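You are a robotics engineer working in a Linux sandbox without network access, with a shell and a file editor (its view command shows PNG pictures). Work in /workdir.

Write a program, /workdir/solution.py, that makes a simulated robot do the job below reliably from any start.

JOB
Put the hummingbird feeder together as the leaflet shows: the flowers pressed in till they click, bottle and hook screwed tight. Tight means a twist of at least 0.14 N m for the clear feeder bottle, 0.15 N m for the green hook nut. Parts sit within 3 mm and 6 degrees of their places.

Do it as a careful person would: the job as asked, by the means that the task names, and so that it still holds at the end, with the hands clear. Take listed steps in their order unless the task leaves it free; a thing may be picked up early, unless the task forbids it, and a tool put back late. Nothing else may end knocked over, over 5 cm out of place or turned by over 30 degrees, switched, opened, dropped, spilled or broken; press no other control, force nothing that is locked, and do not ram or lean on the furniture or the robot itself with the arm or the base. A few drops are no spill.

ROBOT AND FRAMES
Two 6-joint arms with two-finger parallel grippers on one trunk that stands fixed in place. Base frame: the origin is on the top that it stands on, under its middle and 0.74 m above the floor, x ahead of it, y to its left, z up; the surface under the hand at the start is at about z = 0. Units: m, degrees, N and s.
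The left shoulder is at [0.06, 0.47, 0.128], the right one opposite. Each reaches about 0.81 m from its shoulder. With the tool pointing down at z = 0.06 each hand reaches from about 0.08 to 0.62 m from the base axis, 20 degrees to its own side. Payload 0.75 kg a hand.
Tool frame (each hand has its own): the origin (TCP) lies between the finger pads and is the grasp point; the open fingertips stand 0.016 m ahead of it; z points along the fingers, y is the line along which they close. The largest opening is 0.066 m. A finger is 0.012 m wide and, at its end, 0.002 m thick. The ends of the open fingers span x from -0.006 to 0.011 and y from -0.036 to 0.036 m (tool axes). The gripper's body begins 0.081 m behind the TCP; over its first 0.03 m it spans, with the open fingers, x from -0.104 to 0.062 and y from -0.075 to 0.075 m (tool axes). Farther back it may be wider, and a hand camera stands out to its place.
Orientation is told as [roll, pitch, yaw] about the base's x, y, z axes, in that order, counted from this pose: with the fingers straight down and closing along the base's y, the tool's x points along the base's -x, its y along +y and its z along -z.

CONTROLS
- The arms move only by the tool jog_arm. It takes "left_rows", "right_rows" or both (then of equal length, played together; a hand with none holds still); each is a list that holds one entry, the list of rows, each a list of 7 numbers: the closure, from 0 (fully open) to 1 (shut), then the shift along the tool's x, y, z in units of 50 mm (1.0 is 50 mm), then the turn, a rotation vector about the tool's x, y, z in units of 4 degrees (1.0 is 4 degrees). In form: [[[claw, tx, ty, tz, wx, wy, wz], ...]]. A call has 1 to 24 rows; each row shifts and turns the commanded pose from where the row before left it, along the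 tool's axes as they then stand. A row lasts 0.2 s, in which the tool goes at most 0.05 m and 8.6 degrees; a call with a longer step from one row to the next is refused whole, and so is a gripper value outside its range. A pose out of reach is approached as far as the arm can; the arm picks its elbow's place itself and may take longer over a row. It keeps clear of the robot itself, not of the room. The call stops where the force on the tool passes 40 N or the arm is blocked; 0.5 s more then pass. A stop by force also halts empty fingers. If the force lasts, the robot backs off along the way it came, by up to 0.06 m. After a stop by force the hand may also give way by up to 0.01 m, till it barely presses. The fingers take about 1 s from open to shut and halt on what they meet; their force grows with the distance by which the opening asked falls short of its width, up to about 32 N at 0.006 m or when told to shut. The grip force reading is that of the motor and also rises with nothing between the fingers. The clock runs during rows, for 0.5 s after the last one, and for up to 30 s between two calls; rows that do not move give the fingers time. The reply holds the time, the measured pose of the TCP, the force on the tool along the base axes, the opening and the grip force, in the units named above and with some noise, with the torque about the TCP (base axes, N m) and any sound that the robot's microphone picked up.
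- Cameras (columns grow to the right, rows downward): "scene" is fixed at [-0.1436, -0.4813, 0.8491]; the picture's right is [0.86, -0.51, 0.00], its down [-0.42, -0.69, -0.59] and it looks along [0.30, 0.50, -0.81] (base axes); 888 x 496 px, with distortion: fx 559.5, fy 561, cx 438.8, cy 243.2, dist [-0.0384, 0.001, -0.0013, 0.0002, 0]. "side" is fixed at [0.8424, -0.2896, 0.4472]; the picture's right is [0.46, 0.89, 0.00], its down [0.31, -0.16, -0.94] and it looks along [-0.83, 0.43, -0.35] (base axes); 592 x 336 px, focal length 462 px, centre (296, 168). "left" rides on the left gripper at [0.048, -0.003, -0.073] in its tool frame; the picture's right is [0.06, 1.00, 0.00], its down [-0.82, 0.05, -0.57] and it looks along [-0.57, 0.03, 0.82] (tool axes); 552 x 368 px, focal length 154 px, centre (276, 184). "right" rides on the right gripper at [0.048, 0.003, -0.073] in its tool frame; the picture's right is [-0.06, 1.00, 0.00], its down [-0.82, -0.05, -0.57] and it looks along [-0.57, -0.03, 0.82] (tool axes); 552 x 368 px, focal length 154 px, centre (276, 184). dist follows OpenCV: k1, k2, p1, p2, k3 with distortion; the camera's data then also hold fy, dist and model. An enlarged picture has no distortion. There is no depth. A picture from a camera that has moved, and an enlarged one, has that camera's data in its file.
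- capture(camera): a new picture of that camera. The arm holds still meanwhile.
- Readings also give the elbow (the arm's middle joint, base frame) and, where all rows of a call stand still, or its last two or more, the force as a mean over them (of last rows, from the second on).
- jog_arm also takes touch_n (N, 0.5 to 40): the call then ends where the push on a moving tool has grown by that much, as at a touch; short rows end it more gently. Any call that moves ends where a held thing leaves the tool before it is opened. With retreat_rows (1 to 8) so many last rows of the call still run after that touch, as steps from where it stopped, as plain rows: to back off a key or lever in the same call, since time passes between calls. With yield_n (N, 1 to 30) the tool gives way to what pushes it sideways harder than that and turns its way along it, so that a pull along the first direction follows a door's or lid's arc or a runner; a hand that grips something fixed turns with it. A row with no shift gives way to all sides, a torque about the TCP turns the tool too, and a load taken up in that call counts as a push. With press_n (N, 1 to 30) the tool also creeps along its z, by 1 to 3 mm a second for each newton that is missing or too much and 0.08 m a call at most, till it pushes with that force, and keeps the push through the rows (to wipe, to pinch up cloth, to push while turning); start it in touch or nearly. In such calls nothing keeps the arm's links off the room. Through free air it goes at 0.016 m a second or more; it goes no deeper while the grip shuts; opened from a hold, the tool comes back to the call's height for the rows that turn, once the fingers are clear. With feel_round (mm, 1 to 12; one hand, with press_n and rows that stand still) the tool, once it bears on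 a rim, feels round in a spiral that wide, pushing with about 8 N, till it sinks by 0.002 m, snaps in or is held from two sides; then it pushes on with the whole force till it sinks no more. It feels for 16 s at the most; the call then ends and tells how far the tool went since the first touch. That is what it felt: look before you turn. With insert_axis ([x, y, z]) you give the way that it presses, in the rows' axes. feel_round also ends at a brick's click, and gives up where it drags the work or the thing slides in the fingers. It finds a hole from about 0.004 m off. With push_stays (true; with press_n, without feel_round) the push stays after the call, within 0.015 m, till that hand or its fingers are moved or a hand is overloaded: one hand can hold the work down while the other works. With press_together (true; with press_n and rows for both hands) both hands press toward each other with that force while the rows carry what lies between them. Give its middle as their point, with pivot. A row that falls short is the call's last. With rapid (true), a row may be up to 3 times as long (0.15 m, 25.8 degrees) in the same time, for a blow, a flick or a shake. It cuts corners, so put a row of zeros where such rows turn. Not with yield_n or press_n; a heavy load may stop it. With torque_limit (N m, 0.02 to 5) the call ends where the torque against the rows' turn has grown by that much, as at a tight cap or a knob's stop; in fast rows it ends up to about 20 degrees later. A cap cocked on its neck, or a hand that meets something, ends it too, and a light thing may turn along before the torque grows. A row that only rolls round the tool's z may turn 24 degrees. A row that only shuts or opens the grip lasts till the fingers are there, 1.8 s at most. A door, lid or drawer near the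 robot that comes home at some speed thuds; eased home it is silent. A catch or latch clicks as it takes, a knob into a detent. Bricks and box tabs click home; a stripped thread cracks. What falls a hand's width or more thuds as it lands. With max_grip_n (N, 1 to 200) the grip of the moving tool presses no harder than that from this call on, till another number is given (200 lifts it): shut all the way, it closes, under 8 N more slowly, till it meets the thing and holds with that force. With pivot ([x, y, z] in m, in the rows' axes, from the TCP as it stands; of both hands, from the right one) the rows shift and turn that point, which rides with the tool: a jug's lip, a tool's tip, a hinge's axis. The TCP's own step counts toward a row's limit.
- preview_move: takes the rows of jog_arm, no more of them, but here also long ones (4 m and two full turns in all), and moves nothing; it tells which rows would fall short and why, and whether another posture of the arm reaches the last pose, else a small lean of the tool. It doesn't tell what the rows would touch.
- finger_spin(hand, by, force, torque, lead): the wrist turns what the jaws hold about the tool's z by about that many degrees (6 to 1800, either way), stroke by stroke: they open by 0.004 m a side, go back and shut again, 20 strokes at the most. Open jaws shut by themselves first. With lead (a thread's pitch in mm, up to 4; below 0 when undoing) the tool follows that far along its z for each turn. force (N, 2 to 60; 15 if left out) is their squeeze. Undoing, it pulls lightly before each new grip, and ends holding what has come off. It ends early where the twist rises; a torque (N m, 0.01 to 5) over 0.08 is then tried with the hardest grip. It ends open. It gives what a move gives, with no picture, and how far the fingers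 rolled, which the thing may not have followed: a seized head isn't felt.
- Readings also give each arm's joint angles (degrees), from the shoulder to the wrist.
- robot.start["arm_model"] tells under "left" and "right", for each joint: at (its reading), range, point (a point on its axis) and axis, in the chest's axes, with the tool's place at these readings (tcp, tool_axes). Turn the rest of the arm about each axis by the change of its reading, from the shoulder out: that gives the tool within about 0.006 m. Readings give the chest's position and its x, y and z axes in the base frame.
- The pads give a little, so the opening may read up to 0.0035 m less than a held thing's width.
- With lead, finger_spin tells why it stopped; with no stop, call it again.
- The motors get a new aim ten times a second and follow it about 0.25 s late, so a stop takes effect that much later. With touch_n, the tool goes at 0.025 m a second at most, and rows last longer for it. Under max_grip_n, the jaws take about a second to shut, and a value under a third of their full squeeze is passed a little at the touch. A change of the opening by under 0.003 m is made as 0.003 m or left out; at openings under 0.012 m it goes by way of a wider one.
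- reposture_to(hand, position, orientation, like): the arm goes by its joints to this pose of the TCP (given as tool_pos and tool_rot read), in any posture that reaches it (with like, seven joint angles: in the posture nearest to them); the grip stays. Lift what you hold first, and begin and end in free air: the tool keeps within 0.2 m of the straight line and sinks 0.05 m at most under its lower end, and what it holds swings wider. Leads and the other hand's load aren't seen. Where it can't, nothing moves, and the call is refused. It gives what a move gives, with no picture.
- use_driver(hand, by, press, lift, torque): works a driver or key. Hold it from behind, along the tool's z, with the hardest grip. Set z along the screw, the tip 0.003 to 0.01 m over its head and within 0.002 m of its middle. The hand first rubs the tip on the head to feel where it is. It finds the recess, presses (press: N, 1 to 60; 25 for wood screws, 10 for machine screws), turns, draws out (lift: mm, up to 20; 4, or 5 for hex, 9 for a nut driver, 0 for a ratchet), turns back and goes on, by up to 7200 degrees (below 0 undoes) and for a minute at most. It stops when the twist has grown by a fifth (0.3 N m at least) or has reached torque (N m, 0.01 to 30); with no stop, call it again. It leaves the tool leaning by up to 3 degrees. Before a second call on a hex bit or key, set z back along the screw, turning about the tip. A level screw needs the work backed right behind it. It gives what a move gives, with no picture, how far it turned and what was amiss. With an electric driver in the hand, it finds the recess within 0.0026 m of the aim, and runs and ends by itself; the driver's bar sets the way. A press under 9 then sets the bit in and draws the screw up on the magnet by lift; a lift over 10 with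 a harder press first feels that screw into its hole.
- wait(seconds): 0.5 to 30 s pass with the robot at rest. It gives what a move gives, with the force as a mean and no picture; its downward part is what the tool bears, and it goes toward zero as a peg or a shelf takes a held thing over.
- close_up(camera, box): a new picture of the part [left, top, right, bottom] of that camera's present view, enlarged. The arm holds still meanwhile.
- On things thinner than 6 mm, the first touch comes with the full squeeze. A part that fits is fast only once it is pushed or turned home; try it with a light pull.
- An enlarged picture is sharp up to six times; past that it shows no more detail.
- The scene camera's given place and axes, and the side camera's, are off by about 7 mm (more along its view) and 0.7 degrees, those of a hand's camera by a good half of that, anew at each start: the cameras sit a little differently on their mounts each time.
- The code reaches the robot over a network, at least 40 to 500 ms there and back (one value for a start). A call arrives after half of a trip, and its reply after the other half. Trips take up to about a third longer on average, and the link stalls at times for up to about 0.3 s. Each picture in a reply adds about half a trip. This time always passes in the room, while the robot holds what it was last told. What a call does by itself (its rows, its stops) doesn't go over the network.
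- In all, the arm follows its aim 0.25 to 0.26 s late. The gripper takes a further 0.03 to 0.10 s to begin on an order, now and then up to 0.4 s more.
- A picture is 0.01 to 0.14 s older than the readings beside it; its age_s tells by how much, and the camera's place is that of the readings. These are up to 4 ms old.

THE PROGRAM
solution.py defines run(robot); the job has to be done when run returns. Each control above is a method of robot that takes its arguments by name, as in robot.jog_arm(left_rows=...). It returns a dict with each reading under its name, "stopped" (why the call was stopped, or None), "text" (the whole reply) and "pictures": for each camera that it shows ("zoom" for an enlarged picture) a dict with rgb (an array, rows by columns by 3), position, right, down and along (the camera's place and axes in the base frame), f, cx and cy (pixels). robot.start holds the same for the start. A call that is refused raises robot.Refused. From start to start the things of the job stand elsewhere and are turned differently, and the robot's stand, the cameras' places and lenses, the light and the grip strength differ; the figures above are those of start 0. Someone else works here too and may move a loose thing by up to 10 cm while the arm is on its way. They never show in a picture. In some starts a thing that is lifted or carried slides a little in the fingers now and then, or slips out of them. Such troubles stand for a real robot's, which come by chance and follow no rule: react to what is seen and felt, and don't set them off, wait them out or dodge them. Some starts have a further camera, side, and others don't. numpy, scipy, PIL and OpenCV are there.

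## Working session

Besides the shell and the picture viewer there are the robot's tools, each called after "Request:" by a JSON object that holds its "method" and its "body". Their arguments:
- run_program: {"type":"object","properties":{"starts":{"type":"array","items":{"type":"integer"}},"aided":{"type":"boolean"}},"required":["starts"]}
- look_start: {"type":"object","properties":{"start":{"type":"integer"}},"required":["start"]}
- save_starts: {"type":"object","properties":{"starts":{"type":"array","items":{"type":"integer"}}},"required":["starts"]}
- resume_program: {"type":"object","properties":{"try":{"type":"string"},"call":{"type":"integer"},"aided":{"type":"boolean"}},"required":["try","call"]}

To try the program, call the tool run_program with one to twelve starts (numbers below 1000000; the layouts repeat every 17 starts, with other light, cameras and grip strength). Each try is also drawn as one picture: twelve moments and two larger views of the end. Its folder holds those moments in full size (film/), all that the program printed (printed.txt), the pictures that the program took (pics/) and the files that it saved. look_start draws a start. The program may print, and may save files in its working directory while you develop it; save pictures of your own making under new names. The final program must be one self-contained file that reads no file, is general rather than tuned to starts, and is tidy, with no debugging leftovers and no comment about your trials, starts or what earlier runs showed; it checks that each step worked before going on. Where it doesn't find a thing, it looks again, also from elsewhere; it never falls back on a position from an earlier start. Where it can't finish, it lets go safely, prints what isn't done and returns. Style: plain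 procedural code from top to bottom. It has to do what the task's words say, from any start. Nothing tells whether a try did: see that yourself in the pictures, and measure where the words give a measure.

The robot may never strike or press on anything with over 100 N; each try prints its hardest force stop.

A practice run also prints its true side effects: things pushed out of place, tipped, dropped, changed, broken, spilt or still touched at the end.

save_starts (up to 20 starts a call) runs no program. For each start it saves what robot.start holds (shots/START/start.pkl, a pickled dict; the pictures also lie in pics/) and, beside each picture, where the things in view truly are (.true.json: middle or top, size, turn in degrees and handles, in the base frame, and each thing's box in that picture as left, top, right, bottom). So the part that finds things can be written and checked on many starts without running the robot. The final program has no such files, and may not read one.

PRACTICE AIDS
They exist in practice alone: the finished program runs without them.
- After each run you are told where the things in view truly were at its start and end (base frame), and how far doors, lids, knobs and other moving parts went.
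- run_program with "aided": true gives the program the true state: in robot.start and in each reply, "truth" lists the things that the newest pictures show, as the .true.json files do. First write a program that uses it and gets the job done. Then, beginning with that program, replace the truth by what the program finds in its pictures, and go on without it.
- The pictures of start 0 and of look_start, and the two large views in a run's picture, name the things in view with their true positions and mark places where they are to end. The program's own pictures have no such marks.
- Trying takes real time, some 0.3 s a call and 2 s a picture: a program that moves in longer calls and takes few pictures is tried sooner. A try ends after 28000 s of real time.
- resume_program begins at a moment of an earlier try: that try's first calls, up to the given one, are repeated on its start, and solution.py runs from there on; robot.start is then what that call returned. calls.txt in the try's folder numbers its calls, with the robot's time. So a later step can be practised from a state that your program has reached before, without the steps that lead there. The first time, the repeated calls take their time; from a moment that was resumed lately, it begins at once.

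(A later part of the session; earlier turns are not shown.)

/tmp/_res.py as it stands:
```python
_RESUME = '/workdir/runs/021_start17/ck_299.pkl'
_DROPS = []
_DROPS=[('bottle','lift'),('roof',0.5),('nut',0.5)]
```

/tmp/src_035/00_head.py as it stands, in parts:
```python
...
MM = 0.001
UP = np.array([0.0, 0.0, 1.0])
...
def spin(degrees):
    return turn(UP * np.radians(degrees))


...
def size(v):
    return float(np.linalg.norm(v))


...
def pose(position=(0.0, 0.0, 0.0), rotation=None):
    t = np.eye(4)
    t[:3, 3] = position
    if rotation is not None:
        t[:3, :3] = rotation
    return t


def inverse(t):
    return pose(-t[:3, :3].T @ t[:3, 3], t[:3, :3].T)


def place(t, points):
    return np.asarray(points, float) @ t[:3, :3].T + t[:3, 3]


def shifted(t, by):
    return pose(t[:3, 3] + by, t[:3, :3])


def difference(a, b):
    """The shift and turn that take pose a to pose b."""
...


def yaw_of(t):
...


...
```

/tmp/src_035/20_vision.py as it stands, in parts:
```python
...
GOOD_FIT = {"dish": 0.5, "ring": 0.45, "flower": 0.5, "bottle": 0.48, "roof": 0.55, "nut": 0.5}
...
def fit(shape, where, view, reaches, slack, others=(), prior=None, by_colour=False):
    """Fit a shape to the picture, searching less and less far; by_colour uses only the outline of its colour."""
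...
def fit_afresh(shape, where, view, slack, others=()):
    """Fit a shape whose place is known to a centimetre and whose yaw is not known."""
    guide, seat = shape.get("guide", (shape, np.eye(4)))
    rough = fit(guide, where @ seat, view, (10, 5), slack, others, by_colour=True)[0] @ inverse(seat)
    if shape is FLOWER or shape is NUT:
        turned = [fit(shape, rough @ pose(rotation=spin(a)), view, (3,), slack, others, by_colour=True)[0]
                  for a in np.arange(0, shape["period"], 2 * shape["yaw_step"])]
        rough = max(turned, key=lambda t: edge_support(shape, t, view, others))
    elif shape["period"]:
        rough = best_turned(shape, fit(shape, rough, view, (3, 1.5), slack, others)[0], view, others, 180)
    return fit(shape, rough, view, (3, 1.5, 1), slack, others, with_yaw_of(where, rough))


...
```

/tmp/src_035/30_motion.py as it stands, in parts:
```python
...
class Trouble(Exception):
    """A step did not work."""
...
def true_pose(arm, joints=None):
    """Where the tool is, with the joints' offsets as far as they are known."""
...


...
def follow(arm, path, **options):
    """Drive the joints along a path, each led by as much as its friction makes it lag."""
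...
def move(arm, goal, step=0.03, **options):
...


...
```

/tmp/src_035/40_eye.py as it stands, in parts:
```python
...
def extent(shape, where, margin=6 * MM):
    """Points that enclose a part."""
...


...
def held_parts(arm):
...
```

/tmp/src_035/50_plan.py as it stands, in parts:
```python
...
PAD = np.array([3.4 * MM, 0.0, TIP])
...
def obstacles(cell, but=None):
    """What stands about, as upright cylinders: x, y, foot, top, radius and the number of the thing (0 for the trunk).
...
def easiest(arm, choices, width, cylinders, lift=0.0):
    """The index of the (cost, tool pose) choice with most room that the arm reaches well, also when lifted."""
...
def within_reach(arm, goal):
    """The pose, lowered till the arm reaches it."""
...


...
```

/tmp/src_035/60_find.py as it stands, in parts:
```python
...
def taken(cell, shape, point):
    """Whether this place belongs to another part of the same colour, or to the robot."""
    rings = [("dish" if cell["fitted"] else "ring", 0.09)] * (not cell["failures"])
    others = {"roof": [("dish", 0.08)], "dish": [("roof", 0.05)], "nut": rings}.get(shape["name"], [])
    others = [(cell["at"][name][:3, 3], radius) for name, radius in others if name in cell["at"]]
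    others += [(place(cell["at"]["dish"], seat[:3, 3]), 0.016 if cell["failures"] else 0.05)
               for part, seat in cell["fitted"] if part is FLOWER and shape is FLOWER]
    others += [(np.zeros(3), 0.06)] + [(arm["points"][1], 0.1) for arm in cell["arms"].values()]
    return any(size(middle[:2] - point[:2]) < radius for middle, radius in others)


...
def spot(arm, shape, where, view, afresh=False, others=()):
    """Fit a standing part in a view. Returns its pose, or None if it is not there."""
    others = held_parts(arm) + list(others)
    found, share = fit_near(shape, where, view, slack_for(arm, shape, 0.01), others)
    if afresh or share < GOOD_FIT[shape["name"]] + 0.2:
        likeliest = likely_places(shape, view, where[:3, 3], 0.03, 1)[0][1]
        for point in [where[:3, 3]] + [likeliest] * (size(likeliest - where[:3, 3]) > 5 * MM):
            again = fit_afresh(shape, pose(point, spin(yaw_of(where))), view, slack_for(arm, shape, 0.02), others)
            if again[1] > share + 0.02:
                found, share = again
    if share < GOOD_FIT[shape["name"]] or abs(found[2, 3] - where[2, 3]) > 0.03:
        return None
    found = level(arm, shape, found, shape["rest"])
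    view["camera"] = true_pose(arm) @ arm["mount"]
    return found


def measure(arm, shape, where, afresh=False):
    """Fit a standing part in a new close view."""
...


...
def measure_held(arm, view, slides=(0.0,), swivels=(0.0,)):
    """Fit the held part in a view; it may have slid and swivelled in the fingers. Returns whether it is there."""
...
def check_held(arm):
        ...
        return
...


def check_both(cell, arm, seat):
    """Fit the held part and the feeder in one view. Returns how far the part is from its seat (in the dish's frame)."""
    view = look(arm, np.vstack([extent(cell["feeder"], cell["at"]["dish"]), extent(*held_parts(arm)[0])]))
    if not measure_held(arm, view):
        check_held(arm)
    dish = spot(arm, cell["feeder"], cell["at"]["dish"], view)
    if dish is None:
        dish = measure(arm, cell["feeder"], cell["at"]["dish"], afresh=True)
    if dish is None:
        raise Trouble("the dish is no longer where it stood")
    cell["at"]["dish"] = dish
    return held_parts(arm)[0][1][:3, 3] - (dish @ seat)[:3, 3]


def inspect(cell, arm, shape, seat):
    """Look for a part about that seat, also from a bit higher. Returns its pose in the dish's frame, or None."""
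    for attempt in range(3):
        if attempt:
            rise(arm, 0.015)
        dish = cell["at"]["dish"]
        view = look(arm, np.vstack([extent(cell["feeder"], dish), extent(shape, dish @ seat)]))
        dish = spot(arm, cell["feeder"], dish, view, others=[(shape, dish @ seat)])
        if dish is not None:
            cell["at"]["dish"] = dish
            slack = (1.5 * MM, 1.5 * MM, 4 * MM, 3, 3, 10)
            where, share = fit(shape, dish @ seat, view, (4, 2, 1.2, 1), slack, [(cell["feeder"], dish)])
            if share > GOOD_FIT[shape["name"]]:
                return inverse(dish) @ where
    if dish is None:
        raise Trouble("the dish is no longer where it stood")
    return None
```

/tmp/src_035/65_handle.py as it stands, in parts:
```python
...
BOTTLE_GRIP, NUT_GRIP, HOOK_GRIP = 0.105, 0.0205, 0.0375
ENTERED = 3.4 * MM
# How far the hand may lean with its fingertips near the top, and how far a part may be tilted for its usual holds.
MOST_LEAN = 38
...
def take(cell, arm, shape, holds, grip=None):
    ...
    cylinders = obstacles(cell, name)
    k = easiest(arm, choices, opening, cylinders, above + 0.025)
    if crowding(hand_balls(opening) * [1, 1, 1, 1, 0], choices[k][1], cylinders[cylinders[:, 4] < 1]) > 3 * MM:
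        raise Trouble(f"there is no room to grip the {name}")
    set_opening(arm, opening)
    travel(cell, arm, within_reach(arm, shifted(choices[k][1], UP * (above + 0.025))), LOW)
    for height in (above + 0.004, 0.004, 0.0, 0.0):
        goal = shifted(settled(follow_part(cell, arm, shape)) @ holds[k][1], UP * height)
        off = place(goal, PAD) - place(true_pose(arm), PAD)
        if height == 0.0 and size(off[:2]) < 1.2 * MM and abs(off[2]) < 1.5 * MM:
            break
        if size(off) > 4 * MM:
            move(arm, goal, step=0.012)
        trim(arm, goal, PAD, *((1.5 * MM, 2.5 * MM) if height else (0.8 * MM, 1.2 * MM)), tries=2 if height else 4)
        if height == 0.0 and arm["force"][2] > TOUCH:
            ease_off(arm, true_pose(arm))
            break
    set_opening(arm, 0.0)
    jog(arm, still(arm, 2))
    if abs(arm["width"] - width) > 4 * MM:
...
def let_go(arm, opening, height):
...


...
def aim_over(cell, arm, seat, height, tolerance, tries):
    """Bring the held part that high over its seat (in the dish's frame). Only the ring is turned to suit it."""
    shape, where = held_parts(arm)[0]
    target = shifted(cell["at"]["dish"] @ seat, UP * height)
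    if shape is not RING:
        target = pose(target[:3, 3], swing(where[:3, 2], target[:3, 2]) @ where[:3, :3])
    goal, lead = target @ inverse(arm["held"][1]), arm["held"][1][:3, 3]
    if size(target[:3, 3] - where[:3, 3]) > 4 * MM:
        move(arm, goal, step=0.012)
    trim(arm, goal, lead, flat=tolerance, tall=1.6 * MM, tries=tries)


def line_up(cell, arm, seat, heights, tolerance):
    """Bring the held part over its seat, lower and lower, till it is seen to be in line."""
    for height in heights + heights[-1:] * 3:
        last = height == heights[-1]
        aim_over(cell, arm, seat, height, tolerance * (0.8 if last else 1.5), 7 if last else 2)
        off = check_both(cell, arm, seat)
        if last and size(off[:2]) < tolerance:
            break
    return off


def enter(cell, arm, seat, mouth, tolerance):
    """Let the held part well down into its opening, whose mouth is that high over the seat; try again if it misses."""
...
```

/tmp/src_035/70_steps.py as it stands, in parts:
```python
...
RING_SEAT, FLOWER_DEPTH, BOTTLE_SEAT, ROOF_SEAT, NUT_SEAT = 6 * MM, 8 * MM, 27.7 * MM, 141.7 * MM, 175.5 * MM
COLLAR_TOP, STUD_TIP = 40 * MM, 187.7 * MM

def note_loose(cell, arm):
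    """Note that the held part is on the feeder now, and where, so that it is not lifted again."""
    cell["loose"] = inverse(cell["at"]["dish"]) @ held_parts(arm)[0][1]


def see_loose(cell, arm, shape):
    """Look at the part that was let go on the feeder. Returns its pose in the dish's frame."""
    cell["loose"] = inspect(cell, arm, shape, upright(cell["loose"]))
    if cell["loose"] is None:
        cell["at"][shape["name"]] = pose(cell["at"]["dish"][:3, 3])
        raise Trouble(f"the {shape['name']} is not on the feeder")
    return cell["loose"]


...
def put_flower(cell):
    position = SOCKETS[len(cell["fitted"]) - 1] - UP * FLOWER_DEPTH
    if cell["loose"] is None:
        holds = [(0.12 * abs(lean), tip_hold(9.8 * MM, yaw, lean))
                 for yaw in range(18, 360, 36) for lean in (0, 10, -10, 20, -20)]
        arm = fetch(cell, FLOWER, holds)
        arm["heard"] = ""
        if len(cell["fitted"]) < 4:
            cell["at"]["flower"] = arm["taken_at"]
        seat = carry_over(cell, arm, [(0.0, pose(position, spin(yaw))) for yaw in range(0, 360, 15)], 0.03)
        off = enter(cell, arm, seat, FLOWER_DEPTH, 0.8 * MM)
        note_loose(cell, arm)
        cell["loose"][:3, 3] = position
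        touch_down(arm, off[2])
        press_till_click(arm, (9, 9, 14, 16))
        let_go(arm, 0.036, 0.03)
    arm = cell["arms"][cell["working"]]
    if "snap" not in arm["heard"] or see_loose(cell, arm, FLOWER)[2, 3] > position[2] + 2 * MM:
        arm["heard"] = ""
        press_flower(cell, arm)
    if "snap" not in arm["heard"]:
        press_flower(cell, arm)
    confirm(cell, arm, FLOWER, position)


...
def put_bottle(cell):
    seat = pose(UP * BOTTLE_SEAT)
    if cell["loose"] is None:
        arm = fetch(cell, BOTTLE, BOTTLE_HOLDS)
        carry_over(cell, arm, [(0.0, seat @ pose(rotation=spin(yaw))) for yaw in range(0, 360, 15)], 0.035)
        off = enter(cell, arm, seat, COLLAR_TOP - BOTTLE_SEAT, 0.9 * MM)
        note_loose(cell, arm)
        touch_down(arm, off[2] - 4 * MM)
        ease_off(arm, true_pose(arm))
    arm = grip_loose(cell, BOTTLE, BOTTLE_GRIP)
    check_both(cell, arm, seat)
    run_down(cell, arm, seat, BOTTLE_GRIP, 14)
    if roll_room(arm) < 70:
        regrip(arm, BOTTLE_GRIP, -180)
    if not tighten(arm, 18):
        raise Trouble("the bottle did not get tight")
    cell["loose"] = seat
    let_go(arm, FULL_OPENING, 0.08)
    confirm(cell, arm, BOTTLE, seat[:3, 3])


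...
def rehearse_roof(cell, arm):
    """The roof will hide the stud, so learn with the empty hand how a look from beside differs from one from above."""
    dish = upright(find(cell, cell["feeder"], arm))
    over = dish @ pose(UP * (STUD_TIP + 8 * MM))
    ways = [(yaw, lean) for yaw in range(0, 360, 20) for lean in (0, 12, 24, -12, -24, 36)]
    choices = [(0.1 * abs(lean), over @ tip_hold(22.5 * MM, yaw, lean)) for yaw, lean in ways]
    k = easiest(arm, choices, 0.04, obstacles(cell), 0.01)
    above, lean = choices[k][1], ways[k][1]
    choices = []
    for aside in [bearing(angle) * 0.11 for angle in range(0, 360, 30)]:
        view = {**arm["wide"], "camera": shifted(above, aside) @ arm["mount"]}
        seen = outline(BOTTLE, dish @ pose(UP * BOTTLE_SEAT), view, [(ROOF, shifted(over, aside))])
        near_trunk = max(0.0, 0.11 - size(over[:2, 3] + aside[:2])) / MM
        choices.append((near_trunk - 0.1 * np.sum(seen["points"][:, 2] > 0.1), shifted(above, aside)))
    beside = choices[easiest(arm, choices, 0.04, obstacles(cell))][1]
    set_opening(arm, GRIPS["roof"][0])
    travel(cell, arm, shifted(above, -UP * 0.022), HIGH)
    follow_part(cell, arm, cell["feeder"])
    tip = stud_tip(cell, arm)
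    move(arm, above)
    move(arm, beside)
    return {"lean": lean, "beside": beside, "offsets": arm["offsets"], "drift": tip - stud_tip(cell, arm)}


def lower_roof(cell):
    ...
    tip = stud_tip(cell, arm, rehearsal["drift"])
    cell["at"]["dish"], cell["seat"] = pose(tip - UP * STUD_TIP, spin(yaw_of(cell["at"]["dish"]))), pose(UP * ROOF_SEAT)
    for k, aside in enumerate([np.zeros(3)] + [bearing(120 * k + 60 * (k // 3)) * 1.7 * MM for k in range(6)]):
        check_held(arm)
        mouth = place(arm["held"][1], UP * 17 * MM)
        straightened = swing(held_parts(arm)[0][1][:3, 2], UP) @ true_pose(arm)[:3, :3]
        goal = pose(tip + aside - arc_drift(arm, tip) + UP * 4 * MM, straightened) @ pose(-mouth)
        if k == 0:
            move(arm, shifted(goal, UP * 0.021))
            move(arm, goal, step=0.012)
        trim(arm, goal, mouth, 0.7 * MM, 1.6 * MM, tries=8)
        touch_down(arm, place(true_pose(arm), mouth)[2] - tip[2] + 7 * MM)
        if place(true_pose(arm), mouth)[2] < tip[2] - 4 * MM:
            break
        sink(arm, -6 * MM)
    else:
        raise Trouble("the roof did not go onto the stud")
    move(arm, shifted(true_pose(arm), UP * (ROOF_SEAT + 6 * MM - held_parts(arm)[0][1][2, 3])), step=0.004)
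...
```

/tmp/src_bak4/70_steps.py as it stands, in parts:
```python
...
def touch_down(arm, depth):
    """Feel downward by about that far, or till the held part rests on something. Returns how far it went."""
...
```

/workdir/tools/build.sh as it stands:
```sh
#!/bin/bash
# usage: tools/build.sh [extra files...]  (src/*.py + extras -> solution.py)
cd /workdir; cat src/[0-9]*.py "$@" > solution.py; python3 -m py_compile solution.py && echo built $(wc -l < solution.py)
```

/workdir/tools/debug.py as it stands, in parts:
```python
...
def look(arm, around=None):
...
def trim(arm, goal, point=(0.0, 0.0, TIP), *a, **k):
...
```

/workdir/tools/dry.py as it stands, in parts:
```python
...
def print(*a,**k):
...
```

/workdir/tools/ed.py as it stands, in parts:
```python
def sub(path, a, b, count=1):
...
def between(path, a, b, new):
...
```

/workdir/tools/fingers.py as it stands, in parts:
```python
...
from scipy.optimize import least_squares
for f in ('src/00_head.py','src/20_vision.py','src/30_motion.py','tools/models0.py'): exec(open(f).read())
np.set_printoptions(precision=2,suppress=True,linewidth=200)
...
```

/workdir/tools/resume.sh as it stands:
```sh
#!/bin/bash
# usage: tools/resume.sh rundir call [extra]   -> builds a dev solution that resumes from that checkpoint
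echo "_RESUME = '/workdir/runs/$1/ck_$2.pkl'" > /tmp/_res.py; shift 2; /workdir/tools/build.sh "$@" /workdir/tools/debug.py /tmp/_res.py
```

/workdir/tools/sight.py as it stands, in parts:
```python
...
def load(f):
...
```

```bash
cd /workdir; python3 - <<'E'
exec(open('tools/ed.py').read())
sub('src/20_vision.py','''for a in np.arange(0, shape["period"], 2 * shape["yaw_step"])]''','''for a in np.arange(-shape["period"] / 2, shape["period"] / 2, 2 * shape["yaw_step"])]''')
sub('src/60_find.py','abs(found[2, 3] - where[2, 3]) > 0.03:','abs(found[2, 3] - shape["rest"]) > 0.03:')
between('src/60_find.py','def check_both(','def inspect(','''def over_seat(cell, arm, seat):
    """The held part's pose in the dish's frame, if it is taken to stand upright on the axis of that seat."""
    where = inverse(cell["at"]["dish"]) @ held_parts(arm)[0][1]
    return pose(np.r_[seat[:2, 3], where[2, 3]], spin(yaw_of(where)))


def check_both(cell, arm, seat):
    """Fit the held part and the feeder in one view. Returns how far the part is from its seat (in the dish's frame)."""
    view = look(arm, np.vstack([extent(cell["feeder"], cell["at"]["dish"]), extent(*held_parts(arm)[0])]))
    seen = measure_held(arm, view)
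    if not seen and cell["loose"] is None:
        check_held(arm)
    dish = spot(arm, cell["feeder"], cell["at"]["dish"], view)
    if dish is None:
        dish = measure(arm, cell["feeder"], cell["at"]["dish"], afresh=True)
    if dish is None:
        raise Trouble("the dish is no longer where it stood")
    cell["at"]["dish"] = dish
    if cell["loose"] is not None and (not seen or size((held_parts(arm)[0][1] - dish @ seat)[:2, 3]) > 2.5 * MM):
        arm["held"] = (arm["held"][0], inverse(true_pose(arm)) @ dish @ over_seat(cell, arm, seat))
        check_held(arm)
    return (held_parts(arm)[0][1] - dish @ seat)[:3, 3]


''')
between('src/60_find.py','''            slack = (1.5 * MM, 1.5 * MM, 4 * MM, 3, 3, 10)''','''    if dish is None:
        raise Trouble("the dish is no longer where it stood")
    return None''','''            slack, others = (1.5 * MM, 1.5 * MM, 4 * MM, 3, 3, 10), [(cell["feeder"], dish)]
            fits = [fit(shape, shifted(dish @ seat, UP * up), view, (4, 2, 1.2, 1), slack, others)
                    for up in (0.0, 5 * MM, -5 * MM)[:1 + 2 * bool(attempt or cell["failures"])]]
            where, share = max(fits, key=lambda entry: entry[1])
            if share > GOOD_FIT[shape["name"]]:
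                return inverse(dish) @ where
''')
between('src/70_steps.py','def note_loose(','def see_loose(','')
sub('src/70_steps.py','''        off = enter(cell, arm, seat, FLOWER_DEPTH, 0.8 * MM)
        note_loose(cell, arm)
        cell["loose"][:3, 3] = position
''','''        off = enter(cell, arm, seat, FLOWER_DEPTH, 0.8 * MM)
        cell["loose"] = pose(position, over_seat(cell, arm, seat)[:3, :3])
''')
sub('src/70_steps.py','''        off = enter(cell, arm, seat, COLLAR_TOP - BOTTLE_SEAT, 0.9 * MM)
        note_loose(cell, arm)
        touch_down(arm, off[2] - 4 * MM)
''','''        enter(cell, arm, seat, COLLAR_TOP - BOTTLE_SEAT, 0.9 * MM)
        cell["loose"] = over_seat(cell, arm, seat)
        touch_down(arm, held_parts(arm)[0][1][2, 3] - BOTTLE_SEAT - 4 * MM)
''')
sub('src/70_steps.py','''        note_loose(cell, arm)
        touch_down(arm, off[2] - 5 * MM)''','''        cell["loose"] = over_seat(cell, arm, seat)
        touch_down(arm, off[2] - 5 * MM)''')
sub('src/70_steps.py','''    note_loose(cell, arm)
    cell["loose"][:3, 3] = seat[:3, 3]
''','''    cell["loose"] = pose(seat[:3, 3], over_seat(cell, arm, seat)[:3, :3])
''')
sub('src/70_steps.py','''        note_loose(cell, arm)
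        let_go(''','''        cell["loose"] = over_seat(cell, arm, cell["loose"])
        let_go(''')
sub('src/65_handle.py','''        off = place(goal, PAD) - place(true_pose(arm), PAD)
''','''        off = place(goal, PAD) - place(true_pose(arm), PAD)
        if np.degrees(size(difference(true_pose(arm), goal)[3:])) > 25:
            raise Trouble(f"the {name} is not turned as it was")
''')
sub('src/65_handle.py','''    trim(arm, goal, lead, flat=tolerance, tall=1.6 * MM, tries=tries)
''','''    if true_pose(arm)[2, 3] > goal[2, 3] - SUNK:
        trim(arm, goal, lead, flat=tolerance, tall=1.6 * MM, tries=tries)
''')
sub('src/65_handle.py','''    """Bring the held part over its seat, lower and lower, till it is seen to be in line."""''','''    """Bring the held part over its seat, lower and lower, till it is seen to be in line or to have sunk in."""''')
sub('src/65_handle.py','''if last and size(off[:2]) < tolerance:''','''if last and size(off[:2]) < (tolerance if off[2] > height - SUNK else 2 * MM):''')
sub('src/65_handle.py','''ENTERED = 3.4 * MM
''','''# A part has entered its opening when it is this far in; if it sinks this far under its aim, it is not lifted again.
ENTERED, SUNK = 3.4 * MM, 5.5 * MM
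''')
E
grep -n note_loose src/* tools/*; tools/build.sh tools/debug.py; awk 'length>120' src/*; cat tools/dryall.sh; cat tools/resume2.sh; ls tools
```

```text
built 2133
#!/bin/bash
# usage: dryall.sh from to
cd /workdir; a=$1; b=$2; m=$(( (a+b)/2 ))
OMP_NUM_THREADS=1 python3 tools/dry.py $(seq $a $m) > /tmp/d1.txt 2>&1 &
OMP_NUM_THREADS=1 python3 tools/dry.py $(seq $((m+1)) $b) > /tmp/d2.txt 2>&1; wait; cat /tmp/d1.txt /tmp/d2.txt
#!/bin/bash
# usage: tools/resume2.sh rundir call 'python line' [extras after debug]  -> resume build with drops
echo "_RESUME = '/workdir/runs/$1/ck_$2.pkl'" > /tmp/_res.py; echo "_DROPS = []" >> /tmp/_res.py; echo "$3" >> /tmp/_res.py; shift 3; /workdir/tools/build.sh /workdir/tools/debug.py /workdir/tools/drop.py "$@" /tmp/_res.py
an1.py
an2.py
build.sh
calib.py
debug.py
dev.py
dims.py
drift.py
drop.py
dry.py
dryall.sh
dump.py
ed.py
ev.sh
fingers.py
handeye.py
kin.py
lg.sh
models0.py
mounts.pkl
respot.py
resume.sh
resume2.sh
sheet.py
show.py
sight.py
steps.sh
sum.sh
x1.py
```

```bash
cd /workdir; tools/dryall.sh 0 5 | cut -c1-150 | tail -12; ls runs/035_start114/ck*; tools/resume.sh 035_start115 288
```

```text
0 nut:r0 ->[ 160 -165] rin:l0 flo:r0 flo:r0 flo:r20 flo:r10 bot:r16 roo:l0 nut:r0  rows 1043 4s {}
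1 rin:l0 flo:r0 flo:r0 flo:r10 flo:r20 bot:r30 roo:l24 nut:r0  rows 934 4s {}
2 nut:r0 ->[ 135 -155] dis:l0 ->[145  20] rin:l0 flo:r0 flo:r10 flo:r10 flo:r0 bot:r30 roo:l0 nut:r0  rows 1145 4s {}
3 dis:l0 ->[155  20] nut:r0 ->[ 215 -145] rin:l0 flo:r0 flo:r10 flo:r20 flo:r0 bot:r30 roo:l0 nut:r0  rows 1227 4s {}
4 dis:l0 ->[155  20] nut:r0 ->[ 145 -155] rin:l0 flo:r0 flo:r0 flo:r10 flo:r10 bot:r30 roo:l0 nut:r0  rows 1237 5s {}
5 nut:r20 ->[ 280 -115] rin:l0 flo:r0 flo:r0 flo:r10 flo:r10 bot:r45 roo:l0 nut:r0  rows 1120 4s {}
runs/035_start114/ck_130.pkl
runs/035_start114/ck_168.pkl
runs/035_start114/ck_218.pkl
runs/035_start114/ck_251.pkl
runs/035_start114/ck_320.pkl
runs/035_start114/ck_326.pkl
runs/035_start114/ck_332.pkl
runs/035_start114/ck_338.pkl
runs/035_start114/ck_344.pkl
runs/035_start114/ck_44.pkl
runs/035_start114/ck_91.pkl
built 2134
```

Request:
{"method": "resume_program", "body": {"try": "035_start115", "call": 288, "aided": true}}

```text
start 115: the program ran to its end; ended at 1023 s after 351 calls; force stops 0; side effects: none; picture: runs/036_start115/film.png
truly, at the start (base frame, m): red feeder dish middle [0.166, 0.007, 0.02], turned -78.0 degrees; green perch ring middle [0.039, 0.28, 0.006], turned -73.0 degrees; red feeder roof middle [0.22, 0.24, 0.017], turned -90.0 degrees; yellow feeder flower middle [0.045, -0.174, 0.019], turned -111.0 degrees; yellow feeder flower middle [0.023, -0.229, 0.019], turned -111.0 degrees; yellow feeder flower middle [0.101, -0.195, 0.019], turned -111.0 degrees; yellow feeder flower middle [0.079, -0.251, 0.019], turned -111.0 degrees; clear feeder bottle middle [0.026, -0.305, 0.086], turned -111.0 degrees; green hook nut middle [0.213, -0.095, 0.026], turned -86.0 degrees; leaflet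 middle [0.396, 0.167, 0.133], turned -91.0 degrees; drying board middle [0.05, -0.244, 0.009], turned -111.0 degrees
truly, at the end (base frame, m): 
Trouble: the roof does not rest on the bottle.
Trouble: the dish was not found.
Trouble: the dish was not found.
Trouble: the dish was not found.
Trouble: the dish was not found.
Trouble: the dish was not found.
Not fitted: roof, nut.
calls 639 views 78 clock 1022.5
```

```bash
cd /workdir; grep -v "sink:\|TRUTH yel" runs/036_start115/log.txt | cut -c1-150 | awk '!/fit bottle 0\.[0-3]/' | awk '/== regrip/{f=1} f' | head -110
```

```text
[332 417s] == regrip right
[335 423s]    trim True 0 [ 0.8 -0.6  1. ] -> [ 0.8 -0.6  1. ]
[337 424s] v17 fit bottle 0.73 moved [-1.2  2.1 -0.1] [ 1.   0.3 -0.1] at [148.7  13.4  33.2] tilt 0.5
[337 424s] v17 fit dish 0.90 moved [-0.6  1.4 -0.3] [0.4 0.4 0. ] at [148.2  13.1  -0.2] tilt 0.5
[337 424s]    OFF [0.3 0.3 5.7] rel tilt 0.2 offsets [ 0.  -0.  -0.2  2.7  3.2  5.4]
[340 436s]   CALL jog_arm {'torque_limit': 0.08} stopped: None F [0.3, -1.4, 13.4] M [-0.12, 0.55, 0.05] w 0.0506 | 
[341 441s]   CALL jog_arm {'torque_limit': 0.08} stopped: None F [-0.5, -2.8, 10.1] M [0.42, 0.05, 0.05] w 0.0506 | 
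[344 448s]   CALL jog_arm {'torque_limit': 0.08} stopped: None F [0.0, -2.7, 10.0] M [0.26, 0.52, 0.06] w 0.0504 | 
[346 450s] v18 fit bottle 0.75 moved [0.8 0.8 1. ] [ 0.5 -0.5  0. ] at [150.4  11.8  30.9] tilt 0.3
[346 450s] v18 fit dish 0.87 moved [ 0.1 -1.   0.1] [ 0.   0.1 -0. ] at [150.3  11.4   0.1] tilt 0.2
[346 450s]    OFF [-0.   0.5  3.1] rel tilt 0.1 offsets [ 0.  -0.  -0.2  2.6  3.3  5.4]
[346 450s] == regrip right
[348 457s]    trim True 0 [-0.4 -0.2  0.7] -> [-0.4 -0.2  0.7]
[352 470s]   CALL jog_arm {'torque_limit': 0.08} stopped: None F [0.6, -2.3, 13.3] M [-0.08, 0.47, 0.05] w 0.0506 | 
[353 475s]   CALL jog_arm {'torque_limit': 0.08} stopped: None F [0.4, -0.6, 10.6] M [0.16, 0.12, 0.03] w 0.0506 | 
[355 480s]   CALL jog_arm {'torque_limit': 0.08} stopped: None F [0.2, 0.4, 12.8] M [0.06, 0.61, 0.02] w 0.0506 | 
[357 482s] v19 fit bottle 0.75 moved [0.7 1.3 0.7] [ 0.7 -0.5  0.1] at [151.1  12.1  27.7] tilt 0.3
[357 482s] v19 fit dish 0.88 moved [ 0.2  0.5 -0.1] [-0.   0.1 -0. ] at [151.   11.6  -0.1] tilt 0.2
[357 482s]    OFF [-0.   0.5  0.1] rel tilt 0.2 offsets [ 0.  -0.  -0.2  2.6  3.2  5.5]
[357 482s] == regrip right
[359 489s]    trim True 0 [-0.9 -0.5  0.8] -> [-0.9 -0.5  0.8]
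[361 492s]    TRUTH clear feeder bottle [167.   6. 108.] yaw -68.0 tilt 0
[363 496s]   CALL jog_arm {'torque_limit': 0.08} stopped: stopped in row 8 (right hand): the torque grew by the amount asked; the commanded pose is no
[365 497s] v20 fit bottle 0.69 moved [-0.7 -0.5  0. ] [-0.2  0.4  0.1] at [152.2  11.7  27.6] tilt 0.3
[365 497s] v20 fit dish 0.85 moved [ 0.4 -0.2  0.1] [-0.1 -0.1  0.1] at [151.8  11.4   0. ] tilt 0.1
[365 497s]    OFF [ 0.4  0.3 -0.2] rel tilt 0.4 offsets [ 0.  -0.  -0.2  2.6  3.2  5.5]
[365 497s] == tighten right
[375 513s] == let_go right
[378 517s] v21 fit dish 0.84 moved [ 0.3  0.1 -0.1] [ 0.1 -0.2  0. ] at [152.1  11.7  -0.1] tilt 0.2
[378 517s] v21 fit bottle 0.67 moved [ 0.3  0.1 -0.1] [ 0.1 -0.1  0.1] at [151.8  11.5  27.5] tilt 0.3
[378 517s] v21 fit bottle 0.67 moved [ 0.3  0.1 -5. ] [ 0.1 -0.   0.1] at [151.8  11.5  27.7] tilt 0.2
[378 517s] v21 fit bottle 0.51 moved [-0.1  0.1 -0.5] [ 0.3 -0.3  0.1] at [151.4  11.6  22.2] tilt 0.6
[378 517s]    INSPECT bottle (array([ 0.3,  0. , -0.1]), 0.2)
[378 517s] == put_roof 
[378 517s] == rehearse_roof  left
[378 517s] == find  dish left
[380 524s] == look_from_above  left dish
[383 528s] v23 fit dish 0.83 moved [ 0.6 -2.3  0.8] [-0.2 -0.3  2.5] at [171.2   4.1   0.8] tilt 0.4
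[383 528s] v23 fit dish 0.84 moved [ 0.6 -2.4  0.8] [-0.2 -0.3  0.7] at [171.2   4.1   0.8] tilt 0.4
[386 533s] v24 fit dish 0.82 moved [-0.4 -0.2 -0.5] [-0.  0.  0.] at [169.6   4.5  -0.5] tilt 0.1
[387 533s] v25 fit bottle 0.77 moved [-0.1  0.2 -0. ] [ 0.1 -0.1 -0. ] at [169.2   4.7  27.6] tilt 0.1
[390 536s] v26 fit bottle 0.81 moved [ 0.7 -1.8  0.8] [ 0.1 -0.2  0. ] at [170.    2.6  28.3] tilt 0.3
[390 536s] == find  roof left
[390 536s] == look_from_above  left roof
[394 544s] v28 fit roof 0.97 moved [ 1.8  0.5 -1. ] [ 0.2  0.  -1.3] at [223.8 239.5  -1. ] tilt 0.2
[394 544s] v28 fit roof 0.97 moved [ 1.8  0.5 -1. ] [ 0.2  0.  -0.9] at [223.8 239.5  -1. ] tilt 0.2
[394 544s] == take  left roof
[397 547s] v29 fit roof 0.92 moved [-0.6  0.3  0.3] [-0.1 -0.1 -0.3] at [223.6 238.6   0.2] tilt 0.1
[398 548s]    trim True 0 [ 0.3 -0.7  0.9] -> [ 0.3 -0.7  0.9]
[399 548s] v30 fit roof 0.92 moved [-0.1  0.1  0.2] [-0. -0. -5.] at [223.3 238.8   0.3] tilt 0.1
[400 550s]    trim True 0 [-0.2  0.3  1.4] -> [-0.2  0.3  1.4]
[401 550s] v31 fit roof 0.92 moved [-0.2 -0.   0.1] [-0.1  0.1  0.5] at [223.  238.8   0.2] tilt 0.1
[402 551s]    trim True 1 [ 0.2 -0.5 -2.9] -> [ 0.2 -0.3  0.3]
[403 551s] v32 fit roof 0.91 moved [ 0.1 -0.  -0. ] [ 0.  -0.   0.3] at [223.2 238.8   0.1] tilt 0.1
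[406 555s]    TRUTH red feeder roof [219. 241.  41.] yaw -90.0 tilt 1
[407 555s] v33 fit roof 0.93 moved [-0.3 -0.6  0.1] [ 0.1 -0.1  0. ] at [222.3 239.6  24.3] tilt 0.6
[408 561s]    TRUTH red feeder roof [284.  51. 206.] yaw -95.0 tilt 0
[409 564s]    TRUTH red feeder roof [282.   3. 210.] yaw -95.0 tilt 0
[410 564s] v34 fit bottle 0.80 moved [-1.1  0.4 -0.5] [ 0.1 -0.1  0. ] at [168.6   2.7  27.8] tilt 0.2
[411 564s] v35 fit roof 0.94 moved [ 0.  -0.1 -0.3] [ 0.  0. -0.] at [282.1  -0.1 192. ] tilt 0.1
[412 566s]    TRUTH red feeder dish [124.   2.  28.] yaw -81.0 tilt 8
[412 566s]    TRUTH green perch ring [126.   3.  20.] yaw 9.0 tilt 8
[412 566s]    TRUTH red feeder roof [166.  10. 209.] yaw -96.0 tilt 1
[412 566s]    TRUTH clear feeder bottle [112.   0. 115.] yaw -112.0 tilt 8
[413 567s]    TRUTH red feeder roof [167.   4. 196.] yaw -95.0 tilt 1
[414 568s]    trim True 1 [-2.   2.8 -4.1] -> [-0.3 -0.4  0.3]
[415 570s]    TRUTH red feeder roof [165.   8. 185.] yaw -95.0 tilt 1
[417 574s]    TRUTH red feeder roof [166.  10. 179.] yaw -98.0 tilt 5
[417 574s]    TOUCHED move put_roof [ 3.4 -2.9  9.4]
[418 575s]    TRUTH green perch ring [126.  -3.  21.] yaw 5.0 tilt 9
[418 575s] == let_go left
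[419 576s]    TRUTH red feeder dish [126.  -6.  20.] yaw -88.0 tilt 0
[419 576s]    TRUTH green perch ring [127.  -6.  12.] yaw 2.0 tilt 0
[419 576s]    TRUTH red feeder roof [235.  46.  37.] yaw -45.0 tilt 132
[419 576s]    TRUTH clear feeder bottle [126.  -6. 108.] yaw -119.0 tilt 0
[421 578s] v36 fit roof 0.18 moved [ 0.6 -0.3 -1.6] [-2.  -2.7  0. ] at [168.4   4.3 139.5] tilt 3.3
[423 580s] v37 fit roof 0.20 moved [-0.9 -0.7 -2.4] [-1.1 -0.2 -0. ] at [166.9   3.9 138.7] tilt 1.1
[425 581s] v38 fit roof 0.21 moved [-0.3 -1.2 -1. ] [ 0.1 -0.9 -0. ] at [167.5   3.4 140.1] tilt 0.9
[426 583s] !! TROUBLE in put_roof the roof does not rest on the bottle
[426 583s] == recover 
[426 583s] == get_clear 
[429 586s] == find  dish left
[429 586s] == look_from_above  left dish
[436 597s] == look_from_above  left dish
[442 614s] == look_from_above  right dish
[446 620s] == look_from_above  left dish
[450 630s] == look_from_above  right dish
[456 644s] == look_from_above  left dish
[460 650s] == look_from_above  right dish
[466 665s] == look_from_above  left dish
[470 672s] !! TROUBLE in find the dish was not found
[470 672s] !! TROUBLE in recover the dish was not found
[470 672s] == recover 
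[470 672s] == get_clear 
[473 676s] == find  dish left
[473 676s] == look_from_above  left dish
[479 685s] == look_from_above  left dish
[485 699s] == look_from_above  right dish
[489 709s] == look_from_above  left dish
[493 717s] == look_from_above  right dish
[497 726s] == look_from_above  left dish
[501 734s] == look_from_above  right dish
[505 746s] == look_from_above  left dish
[508 752s] !! TROUBLE in find the dish was not found
[508 752s] !! TROUBLE in recover the dish was not found
[508 752s] == recover 
[508 752s] == get_clear 
[511 755s] == find  dish left
[511 755s] == look_from_above  left dish
[517 763s] == look_from_above  left dish
```

View /workdir/runs/036_start115/film.png

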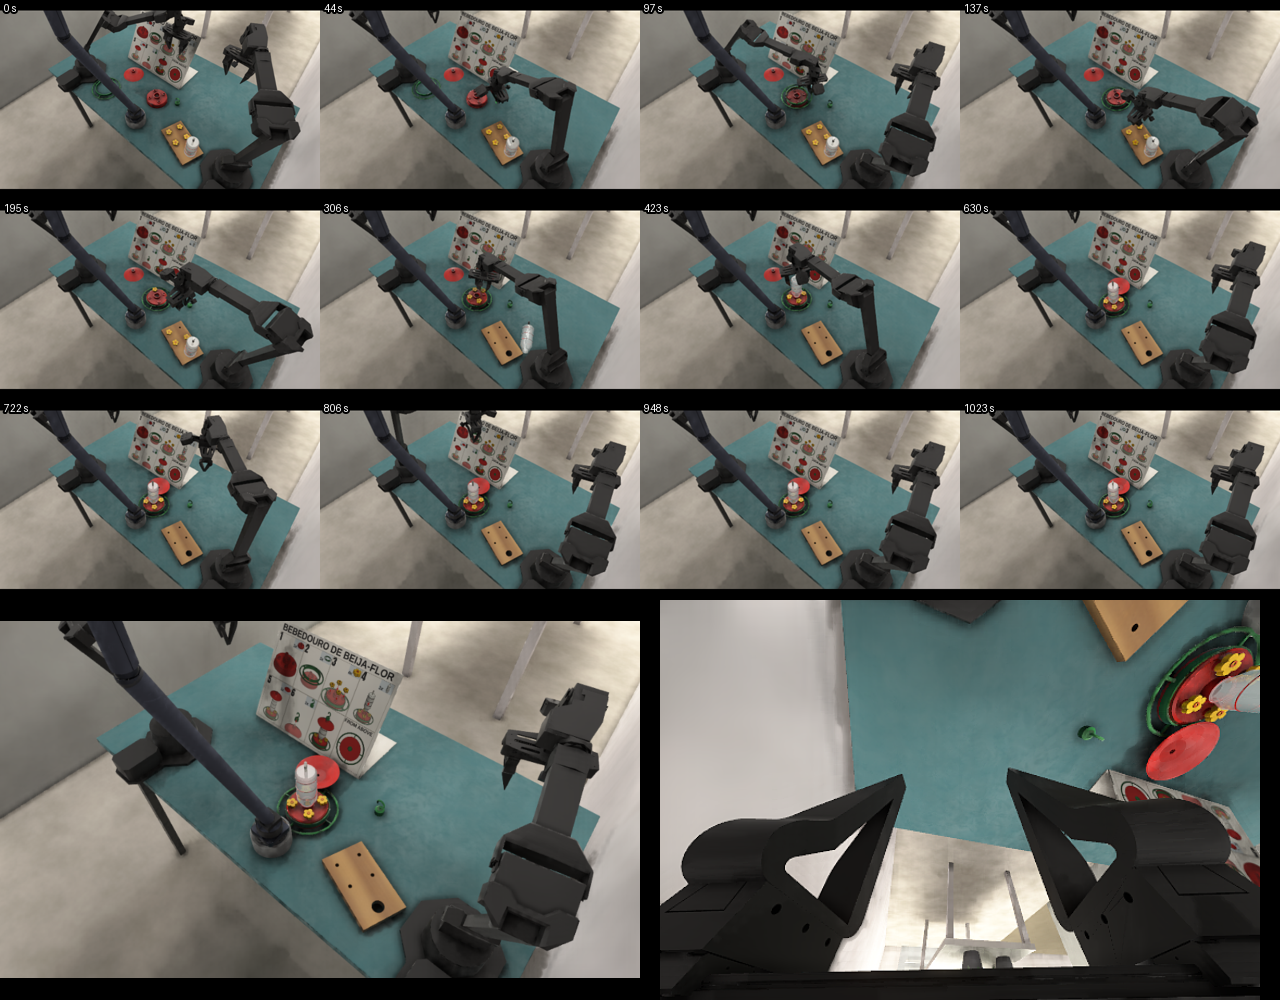

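```bash
cd /workdir; python3 - <<'E'
exec(open('tools/dev.py').read())
import re
F=pickle.load(open('runs/036_start115/follow.pkl','rb'))
for f in F:
    if 408<=f['call']<=414:
        print(f['call'],f['by'],'q',np.degrees(f['q']),'play',np.degrees(f['play']),'\n   asked',np.degrees(f['asked']),'went',np.degrees(f['went']), 'dz/dq', f['J'][2]*17.45)
for d in sorted(glob.glob('runs/03[05]_*')):
    L=open(d+'/log.txt').read().split('\n'); out=[]
    for l in L:
        m=re.search(r'fit roof .* at \[(.*?)\]',l)
        if m:
            z=float(m[1].split()[2])
            if z>170: out.append(z)
    print(d[5:],out[:2],end='; ')
E
```

```text
409 travel q [ 55.28  -4.73 129.25  -2.13  56.67 -28.83] play [ 0.04 -0.63 -0.28  0.07  0.16 -0.1 ] 
   asked [   9.55   45.89 -103.98    0.39   58.12    7.21] went [   9.59   51.16 -113.27    0.15   62.67    7.09] dz/dq [-0.   -4.85 -4.25 -0.09  0.07  0.  ]
412 move q [ 64.87  44.81  19.13  -1.92 117.73 -21.65] play [ 0.12  0.81 -0.27  0.08  0.15  0.02] 
   asked [ 12.21 -18.23  31.98   0.04 -13.7   12.27] went [ 12.08 -17.95  32.35  -0.02 -13.2   11.88] dz/dq [-0.   -9.03 -4.6  -0.09  0.1   0.  ]
413 move q [ 76.95  26.86  51.49  -1.95 104.53  -9.77] play [ 0.12 -0.82  0.28  0.14 -0.16  0.1 ] 
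   asked [ 0.13 -1.28  5.33  0.06 -5.21  0.4 ] went [ 0.09 -1.4   4.72 -0.2  -5.57  0.63] dz/dq [-0.   -8.25 -4.95 -0.11  0.17  0.  ]
414 trim q [77.03 25.46 56.2  -2.15 98.96 -9.14] play [ 0.12 -0.82  0.28  0.14 -0.16  0.1 ] 
   asked [ 0.    0.48  0.    0.35  0.96 -0.26] went [0.03 0.37 0.26 0.18 0.81 0.03] dz/dq [-0.   -8.33 -5.14 -0.13  0.04  0.  ]
030_start25 [191.0]; 030_start27 [191.5]; 030_start33 [193.4, 178.0]; 030_start34 [189.2]; 030_start35 [189.4]; 030_start36 [192.5, 177.3]; 030_start37 [190.6]; 030_start39 [186.1]; 030_start40 [185.7]; 030_start41 [184.9]; 035_start108 [186.0]; 035_start111 [189.8]; 035_start114 []; 035_start115 []; 035_start116 [190.7]; 035_start117 [188.5]; 035_start118 [190.9]; 035_start119 [191.2, 179.2]; 035_start120 [189.3]; 035_start121 [186.7]; 035_start122 [189.5]; 035_start125 [187.2]; 
```

```bash
cd /workdir; python3 - <<'E'
exec(open('tools/ed.py').read())
sub('src/70_steps.py','''            move(arm, shifted(goal, UP * 0.021))
''','''            high = shifted(goal, UP * 0.038)
            move(arm, within_reach(arm, shifted(high, 0.75 * (true_pose(arm) - high)[:3, 3] * [1, 1, 0])))
            move(arm, within_reach(arm, high))
''')
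sub('src/70_steps.py','k = easiest(arm, choices, 0.04, obstacles(cell), 0.01)','k = easiest(arm, choices, 0.04, obstacles(cell), 0.018)')
sub('src/60_find.py','''    others = {"roof": [("dish", 0.08)], "dish": [("roof", 0.05)], "nut": rings}.get(shape["name"], [])
''','''    roofs = [("roof", 0.05)] * (not cell["fitted"] and not cell["failures"])
    others = {"roof": [("dish", 0.08)], "dish": roofs, "nut": rings}.get(shape["name"], [])
''')
E
cat tools/dry.py
```

```text
"""Kinematic dry run with true places: usage dry.py layouts... ; reports elbow overhang, joint limits, crowding."""
exec(open('/workdir/tools/dev.py').read())
import time
FRICTION_LAG=np.zeros(6); W={}; VERB=os.environ.get('V')
def note(arm,q):
    by=W['step']+'/'+W.get('fn','')
    cyl=obstacles(W['cell'],W.get('but',())); cyl=cyl[cyl[:,4]<1]
    c=crowding(hand_balls(arm['width'])*[1,1,1,1,0],true_pose(arm,q),cyl) if W.get('fn')=='travel' else 0
    tg=crowding(hand_balls(arm['width'])*[1,1,1,1,0]+[0,0,0,0,.1],true_pose(arm,q),np.array(TRUNK,float))-.1
    for k,v in (('trunk',tg/MM+8),('elbow',overhang(arm,q)/MM-8),('limit',-joint_room(arm,q).min()),('crowd',c/MM-2)):
        if v>0: W['bad'][(by,k)]=max(W['bad'].get((by,k),0),round(v))
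def jog(arm,rows,**o):
    t=chain(arm,arm['joints'])[0]; q=arm['joints']
    for r in rows:
        t=t@pose(np.array(r[1:4])*.05,turn(np.radians(np.array(r[4:])*4))); q=joints_for(arm,t,q); note(arm,q); W['rows']+=1
    arm.update(joints=q,read=t,force=np.zeros(3),moment=np.zeros(3),width=(1-arm['grip'])*.066 if arm['grip']<1 else W.get('w',0))
    return {'stopped':None,'text':''}
_travel,_take=travel,take
_risk=risk_of
def risk_of(*a): r=_risk(*a); W['risks'].append(r); return r
def travel(*a):
    W['fn']='travel'; W['risks']=[]; _travel(*a); W['fn']=''; r=min(W['risks'])/MM; k=(W['step']+'/'+sys._getframe(1).f_code.co_name,'risk')
    if r>4: W['bad'][k]=max(W['bad'].get(k,0),round(r))
def take(cell,arm,shape,holds,grip=None):
    W['w']=(grip or GRIPS[shape['name']])[1]; p=cell['at'][shape['name']]; _take(cell,arm,shape,holds,grip)
    W['T']=[(n,t) for n,t in W['T'] if not(n==shape['name'] and size(t[:3,3]-p[:3,3])<.01)]
    W['log'].append(f"{shape['name'][:3]}:{arm['hand'][0]}{angle_between(true_pose(arm)[:3,2],-UP):.0f}")
_put_down=put_down
def put_down(cell,arm,point):
    n=arm['held'][0]['name']; _put_down(cell,arm,point); cell['at'][n]=pose(point,upright(cell['at'][n])[:3,:3]); W['T'].append((n,cell['at'][n]))
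    W['log'].append(f"->{(point[:2]*1e3).round().astype(int)}")
def near(shape,p,r): return sorted([t for n,t in W['T'] if n==shape['name'] and size(t[:2,3]-p[:2])<r],key=lambda t:size(t[:2,3]-p[:2]))
def sightings(cell,shape,pictures): return [t[:3,3] for t in near(shape,np.zeros(3),1)]
def fixed_pictures(cell):
    if cell['working']: park(cell,cell['arms'][cell['working']])
def overview(cell,arm): cell['bare']=W['bare']
def measure_fallen(*a): return None
def likely_places(shape,view,p,reach,count): return [(1,t[:3,3]) for t in near(shape,p,reach)]
def measure(arm,shape,where,afresh=False): return (near(shape,where[:3,3],.02)+[None])[0]
def find_mount(arm): return True
def measure_held(*a): return True
def check_held(arm): pass
def disturb(n):
    rng=W['rng']; T=W['T']; i=[k for k,_ in T].index(n); r={'dish':.082 if W['cell']['fitted'] else .06,'ring':.082,'roof':.061,'nut':.013,'flower':.04,'bottle':.05}
    for _ in range(200):
        t=shifted(T[i][1],bearing(rng.uniform(0,360))*rng.uniform(.05,.1))
        if size(t[:2,3])>r[n]+.055 and -.09+r[n]<t[0,3]<.35-r[n] and all(size(t[:2,3]-u[:2,3])>r[n]+r[m]+.005 for m,u in T if m!=n): T[i]=(n,t); break
    W['log'].append(f"[{n} moved {(T[i][1][:2,3]*1e3).round().astype(int)}]")
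def _dish(cell):
    if W.get('when')==len(cell['fitted']) and cell['loose'] is None and W['step']!='survey': W['when']=None; disturb('dish')
    if not near(DISH,cell['at']['dish'][:3,3],.02): raise Trouble('dish gone')
def check_both(cell,arm,seat):
    _dish(cell); return held_parts(arm)[0][1][:3,3]-(cell['at']['dish']@seat)[:3,3]
def inspect(cell,arm,shape,seat): return seat
def touch_down(arm,depth): move(arm,shifted(true_pose(arm),-UP*depth)); return depth
def bear_down(*a): pass
def press_till_click(arm,f): arm['heard']='snap' if len(f)>5 or not os.environ.get('P') else ''
def run_down(cell,arm,seat,h,f): roll(arm,100,10)
def tighten(*a): return True
def stud_tip(cell,arm,drift=0.0):
    if arm['held']: _dish(cell)
    return place(cell['at']['dish'],UP*STUD_TIP)
def look(*a): pass
def fit(shape,where,*a,**k): return where,1
if os.environ.get('X'): exec(open(os.environ['X']).read())
for _n in ('put_ring','put_flower','put_bottle','put_roof','put_nut','survey'):
    def _w(f,n=_n):
        def g(cell): W['step']=n; return f(cell)
        g.__name__=n; return g
    globals()[_n]=_w(globals()[_n])
STEPS=[(n,globals()[f.__name__]) for n,f in STEPS]
_assemble=assemble
def assemble(cell): W['cell']=cell; _assemble(cell)
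_print=print
def print(*a,**k):
    if isinstance(a[0],str): W['log'].append('' if 'together' in a[0] else '<'+a[0].replace('Trouble: ','')+'>')
    else: _print(*a,**k)
for s in map(int,sys.argv[1:]):
    st=pickle.load(open(f'/workdir/shots/{s%17}/start.pkl','rb')); rng=np.random.default_rng(s)
    class R:
        start=st; Refused=KeyboardInterrupt
        def capture(camera): return st
    T=[]; bare=(MAP[...,0]>-.08)
    for t in truth_of(s%17):
        k=kind_of(t['name']); c=np.array(t['centre'])
        if k: T.append((k,pose((c[0],c[1],SH[k]['rest']),spin(t['yaw']))))
        elif 'board' in t['name']:
            l=np.abs((MAP-c)@spin(t['yaw'])); bare&=~((l[...,0]<.105)&(l[...,1]<.06))
    W.update(T=T,bad={},log=[],rows=0,step='set',bare=bare,cell={'arms':{},'span':(-9,9),'at':{},'fitted':[]},rng=rng,when=None); t0=time.time()
    if 17<=s<170: disturb(('dish','ring','roof','nut')[rng.integers(4)])
    if s>=170: W['when']=(0,1,3,5,6,7)[rng.integers(6)]
    run(R)
    print(s,*W['log'],'rows',W['rows'],f'{time.time()-t0:.0f}s',{f'{a}:{b}':v for (a,b),v in W['bad'].items()},flush=True)
```

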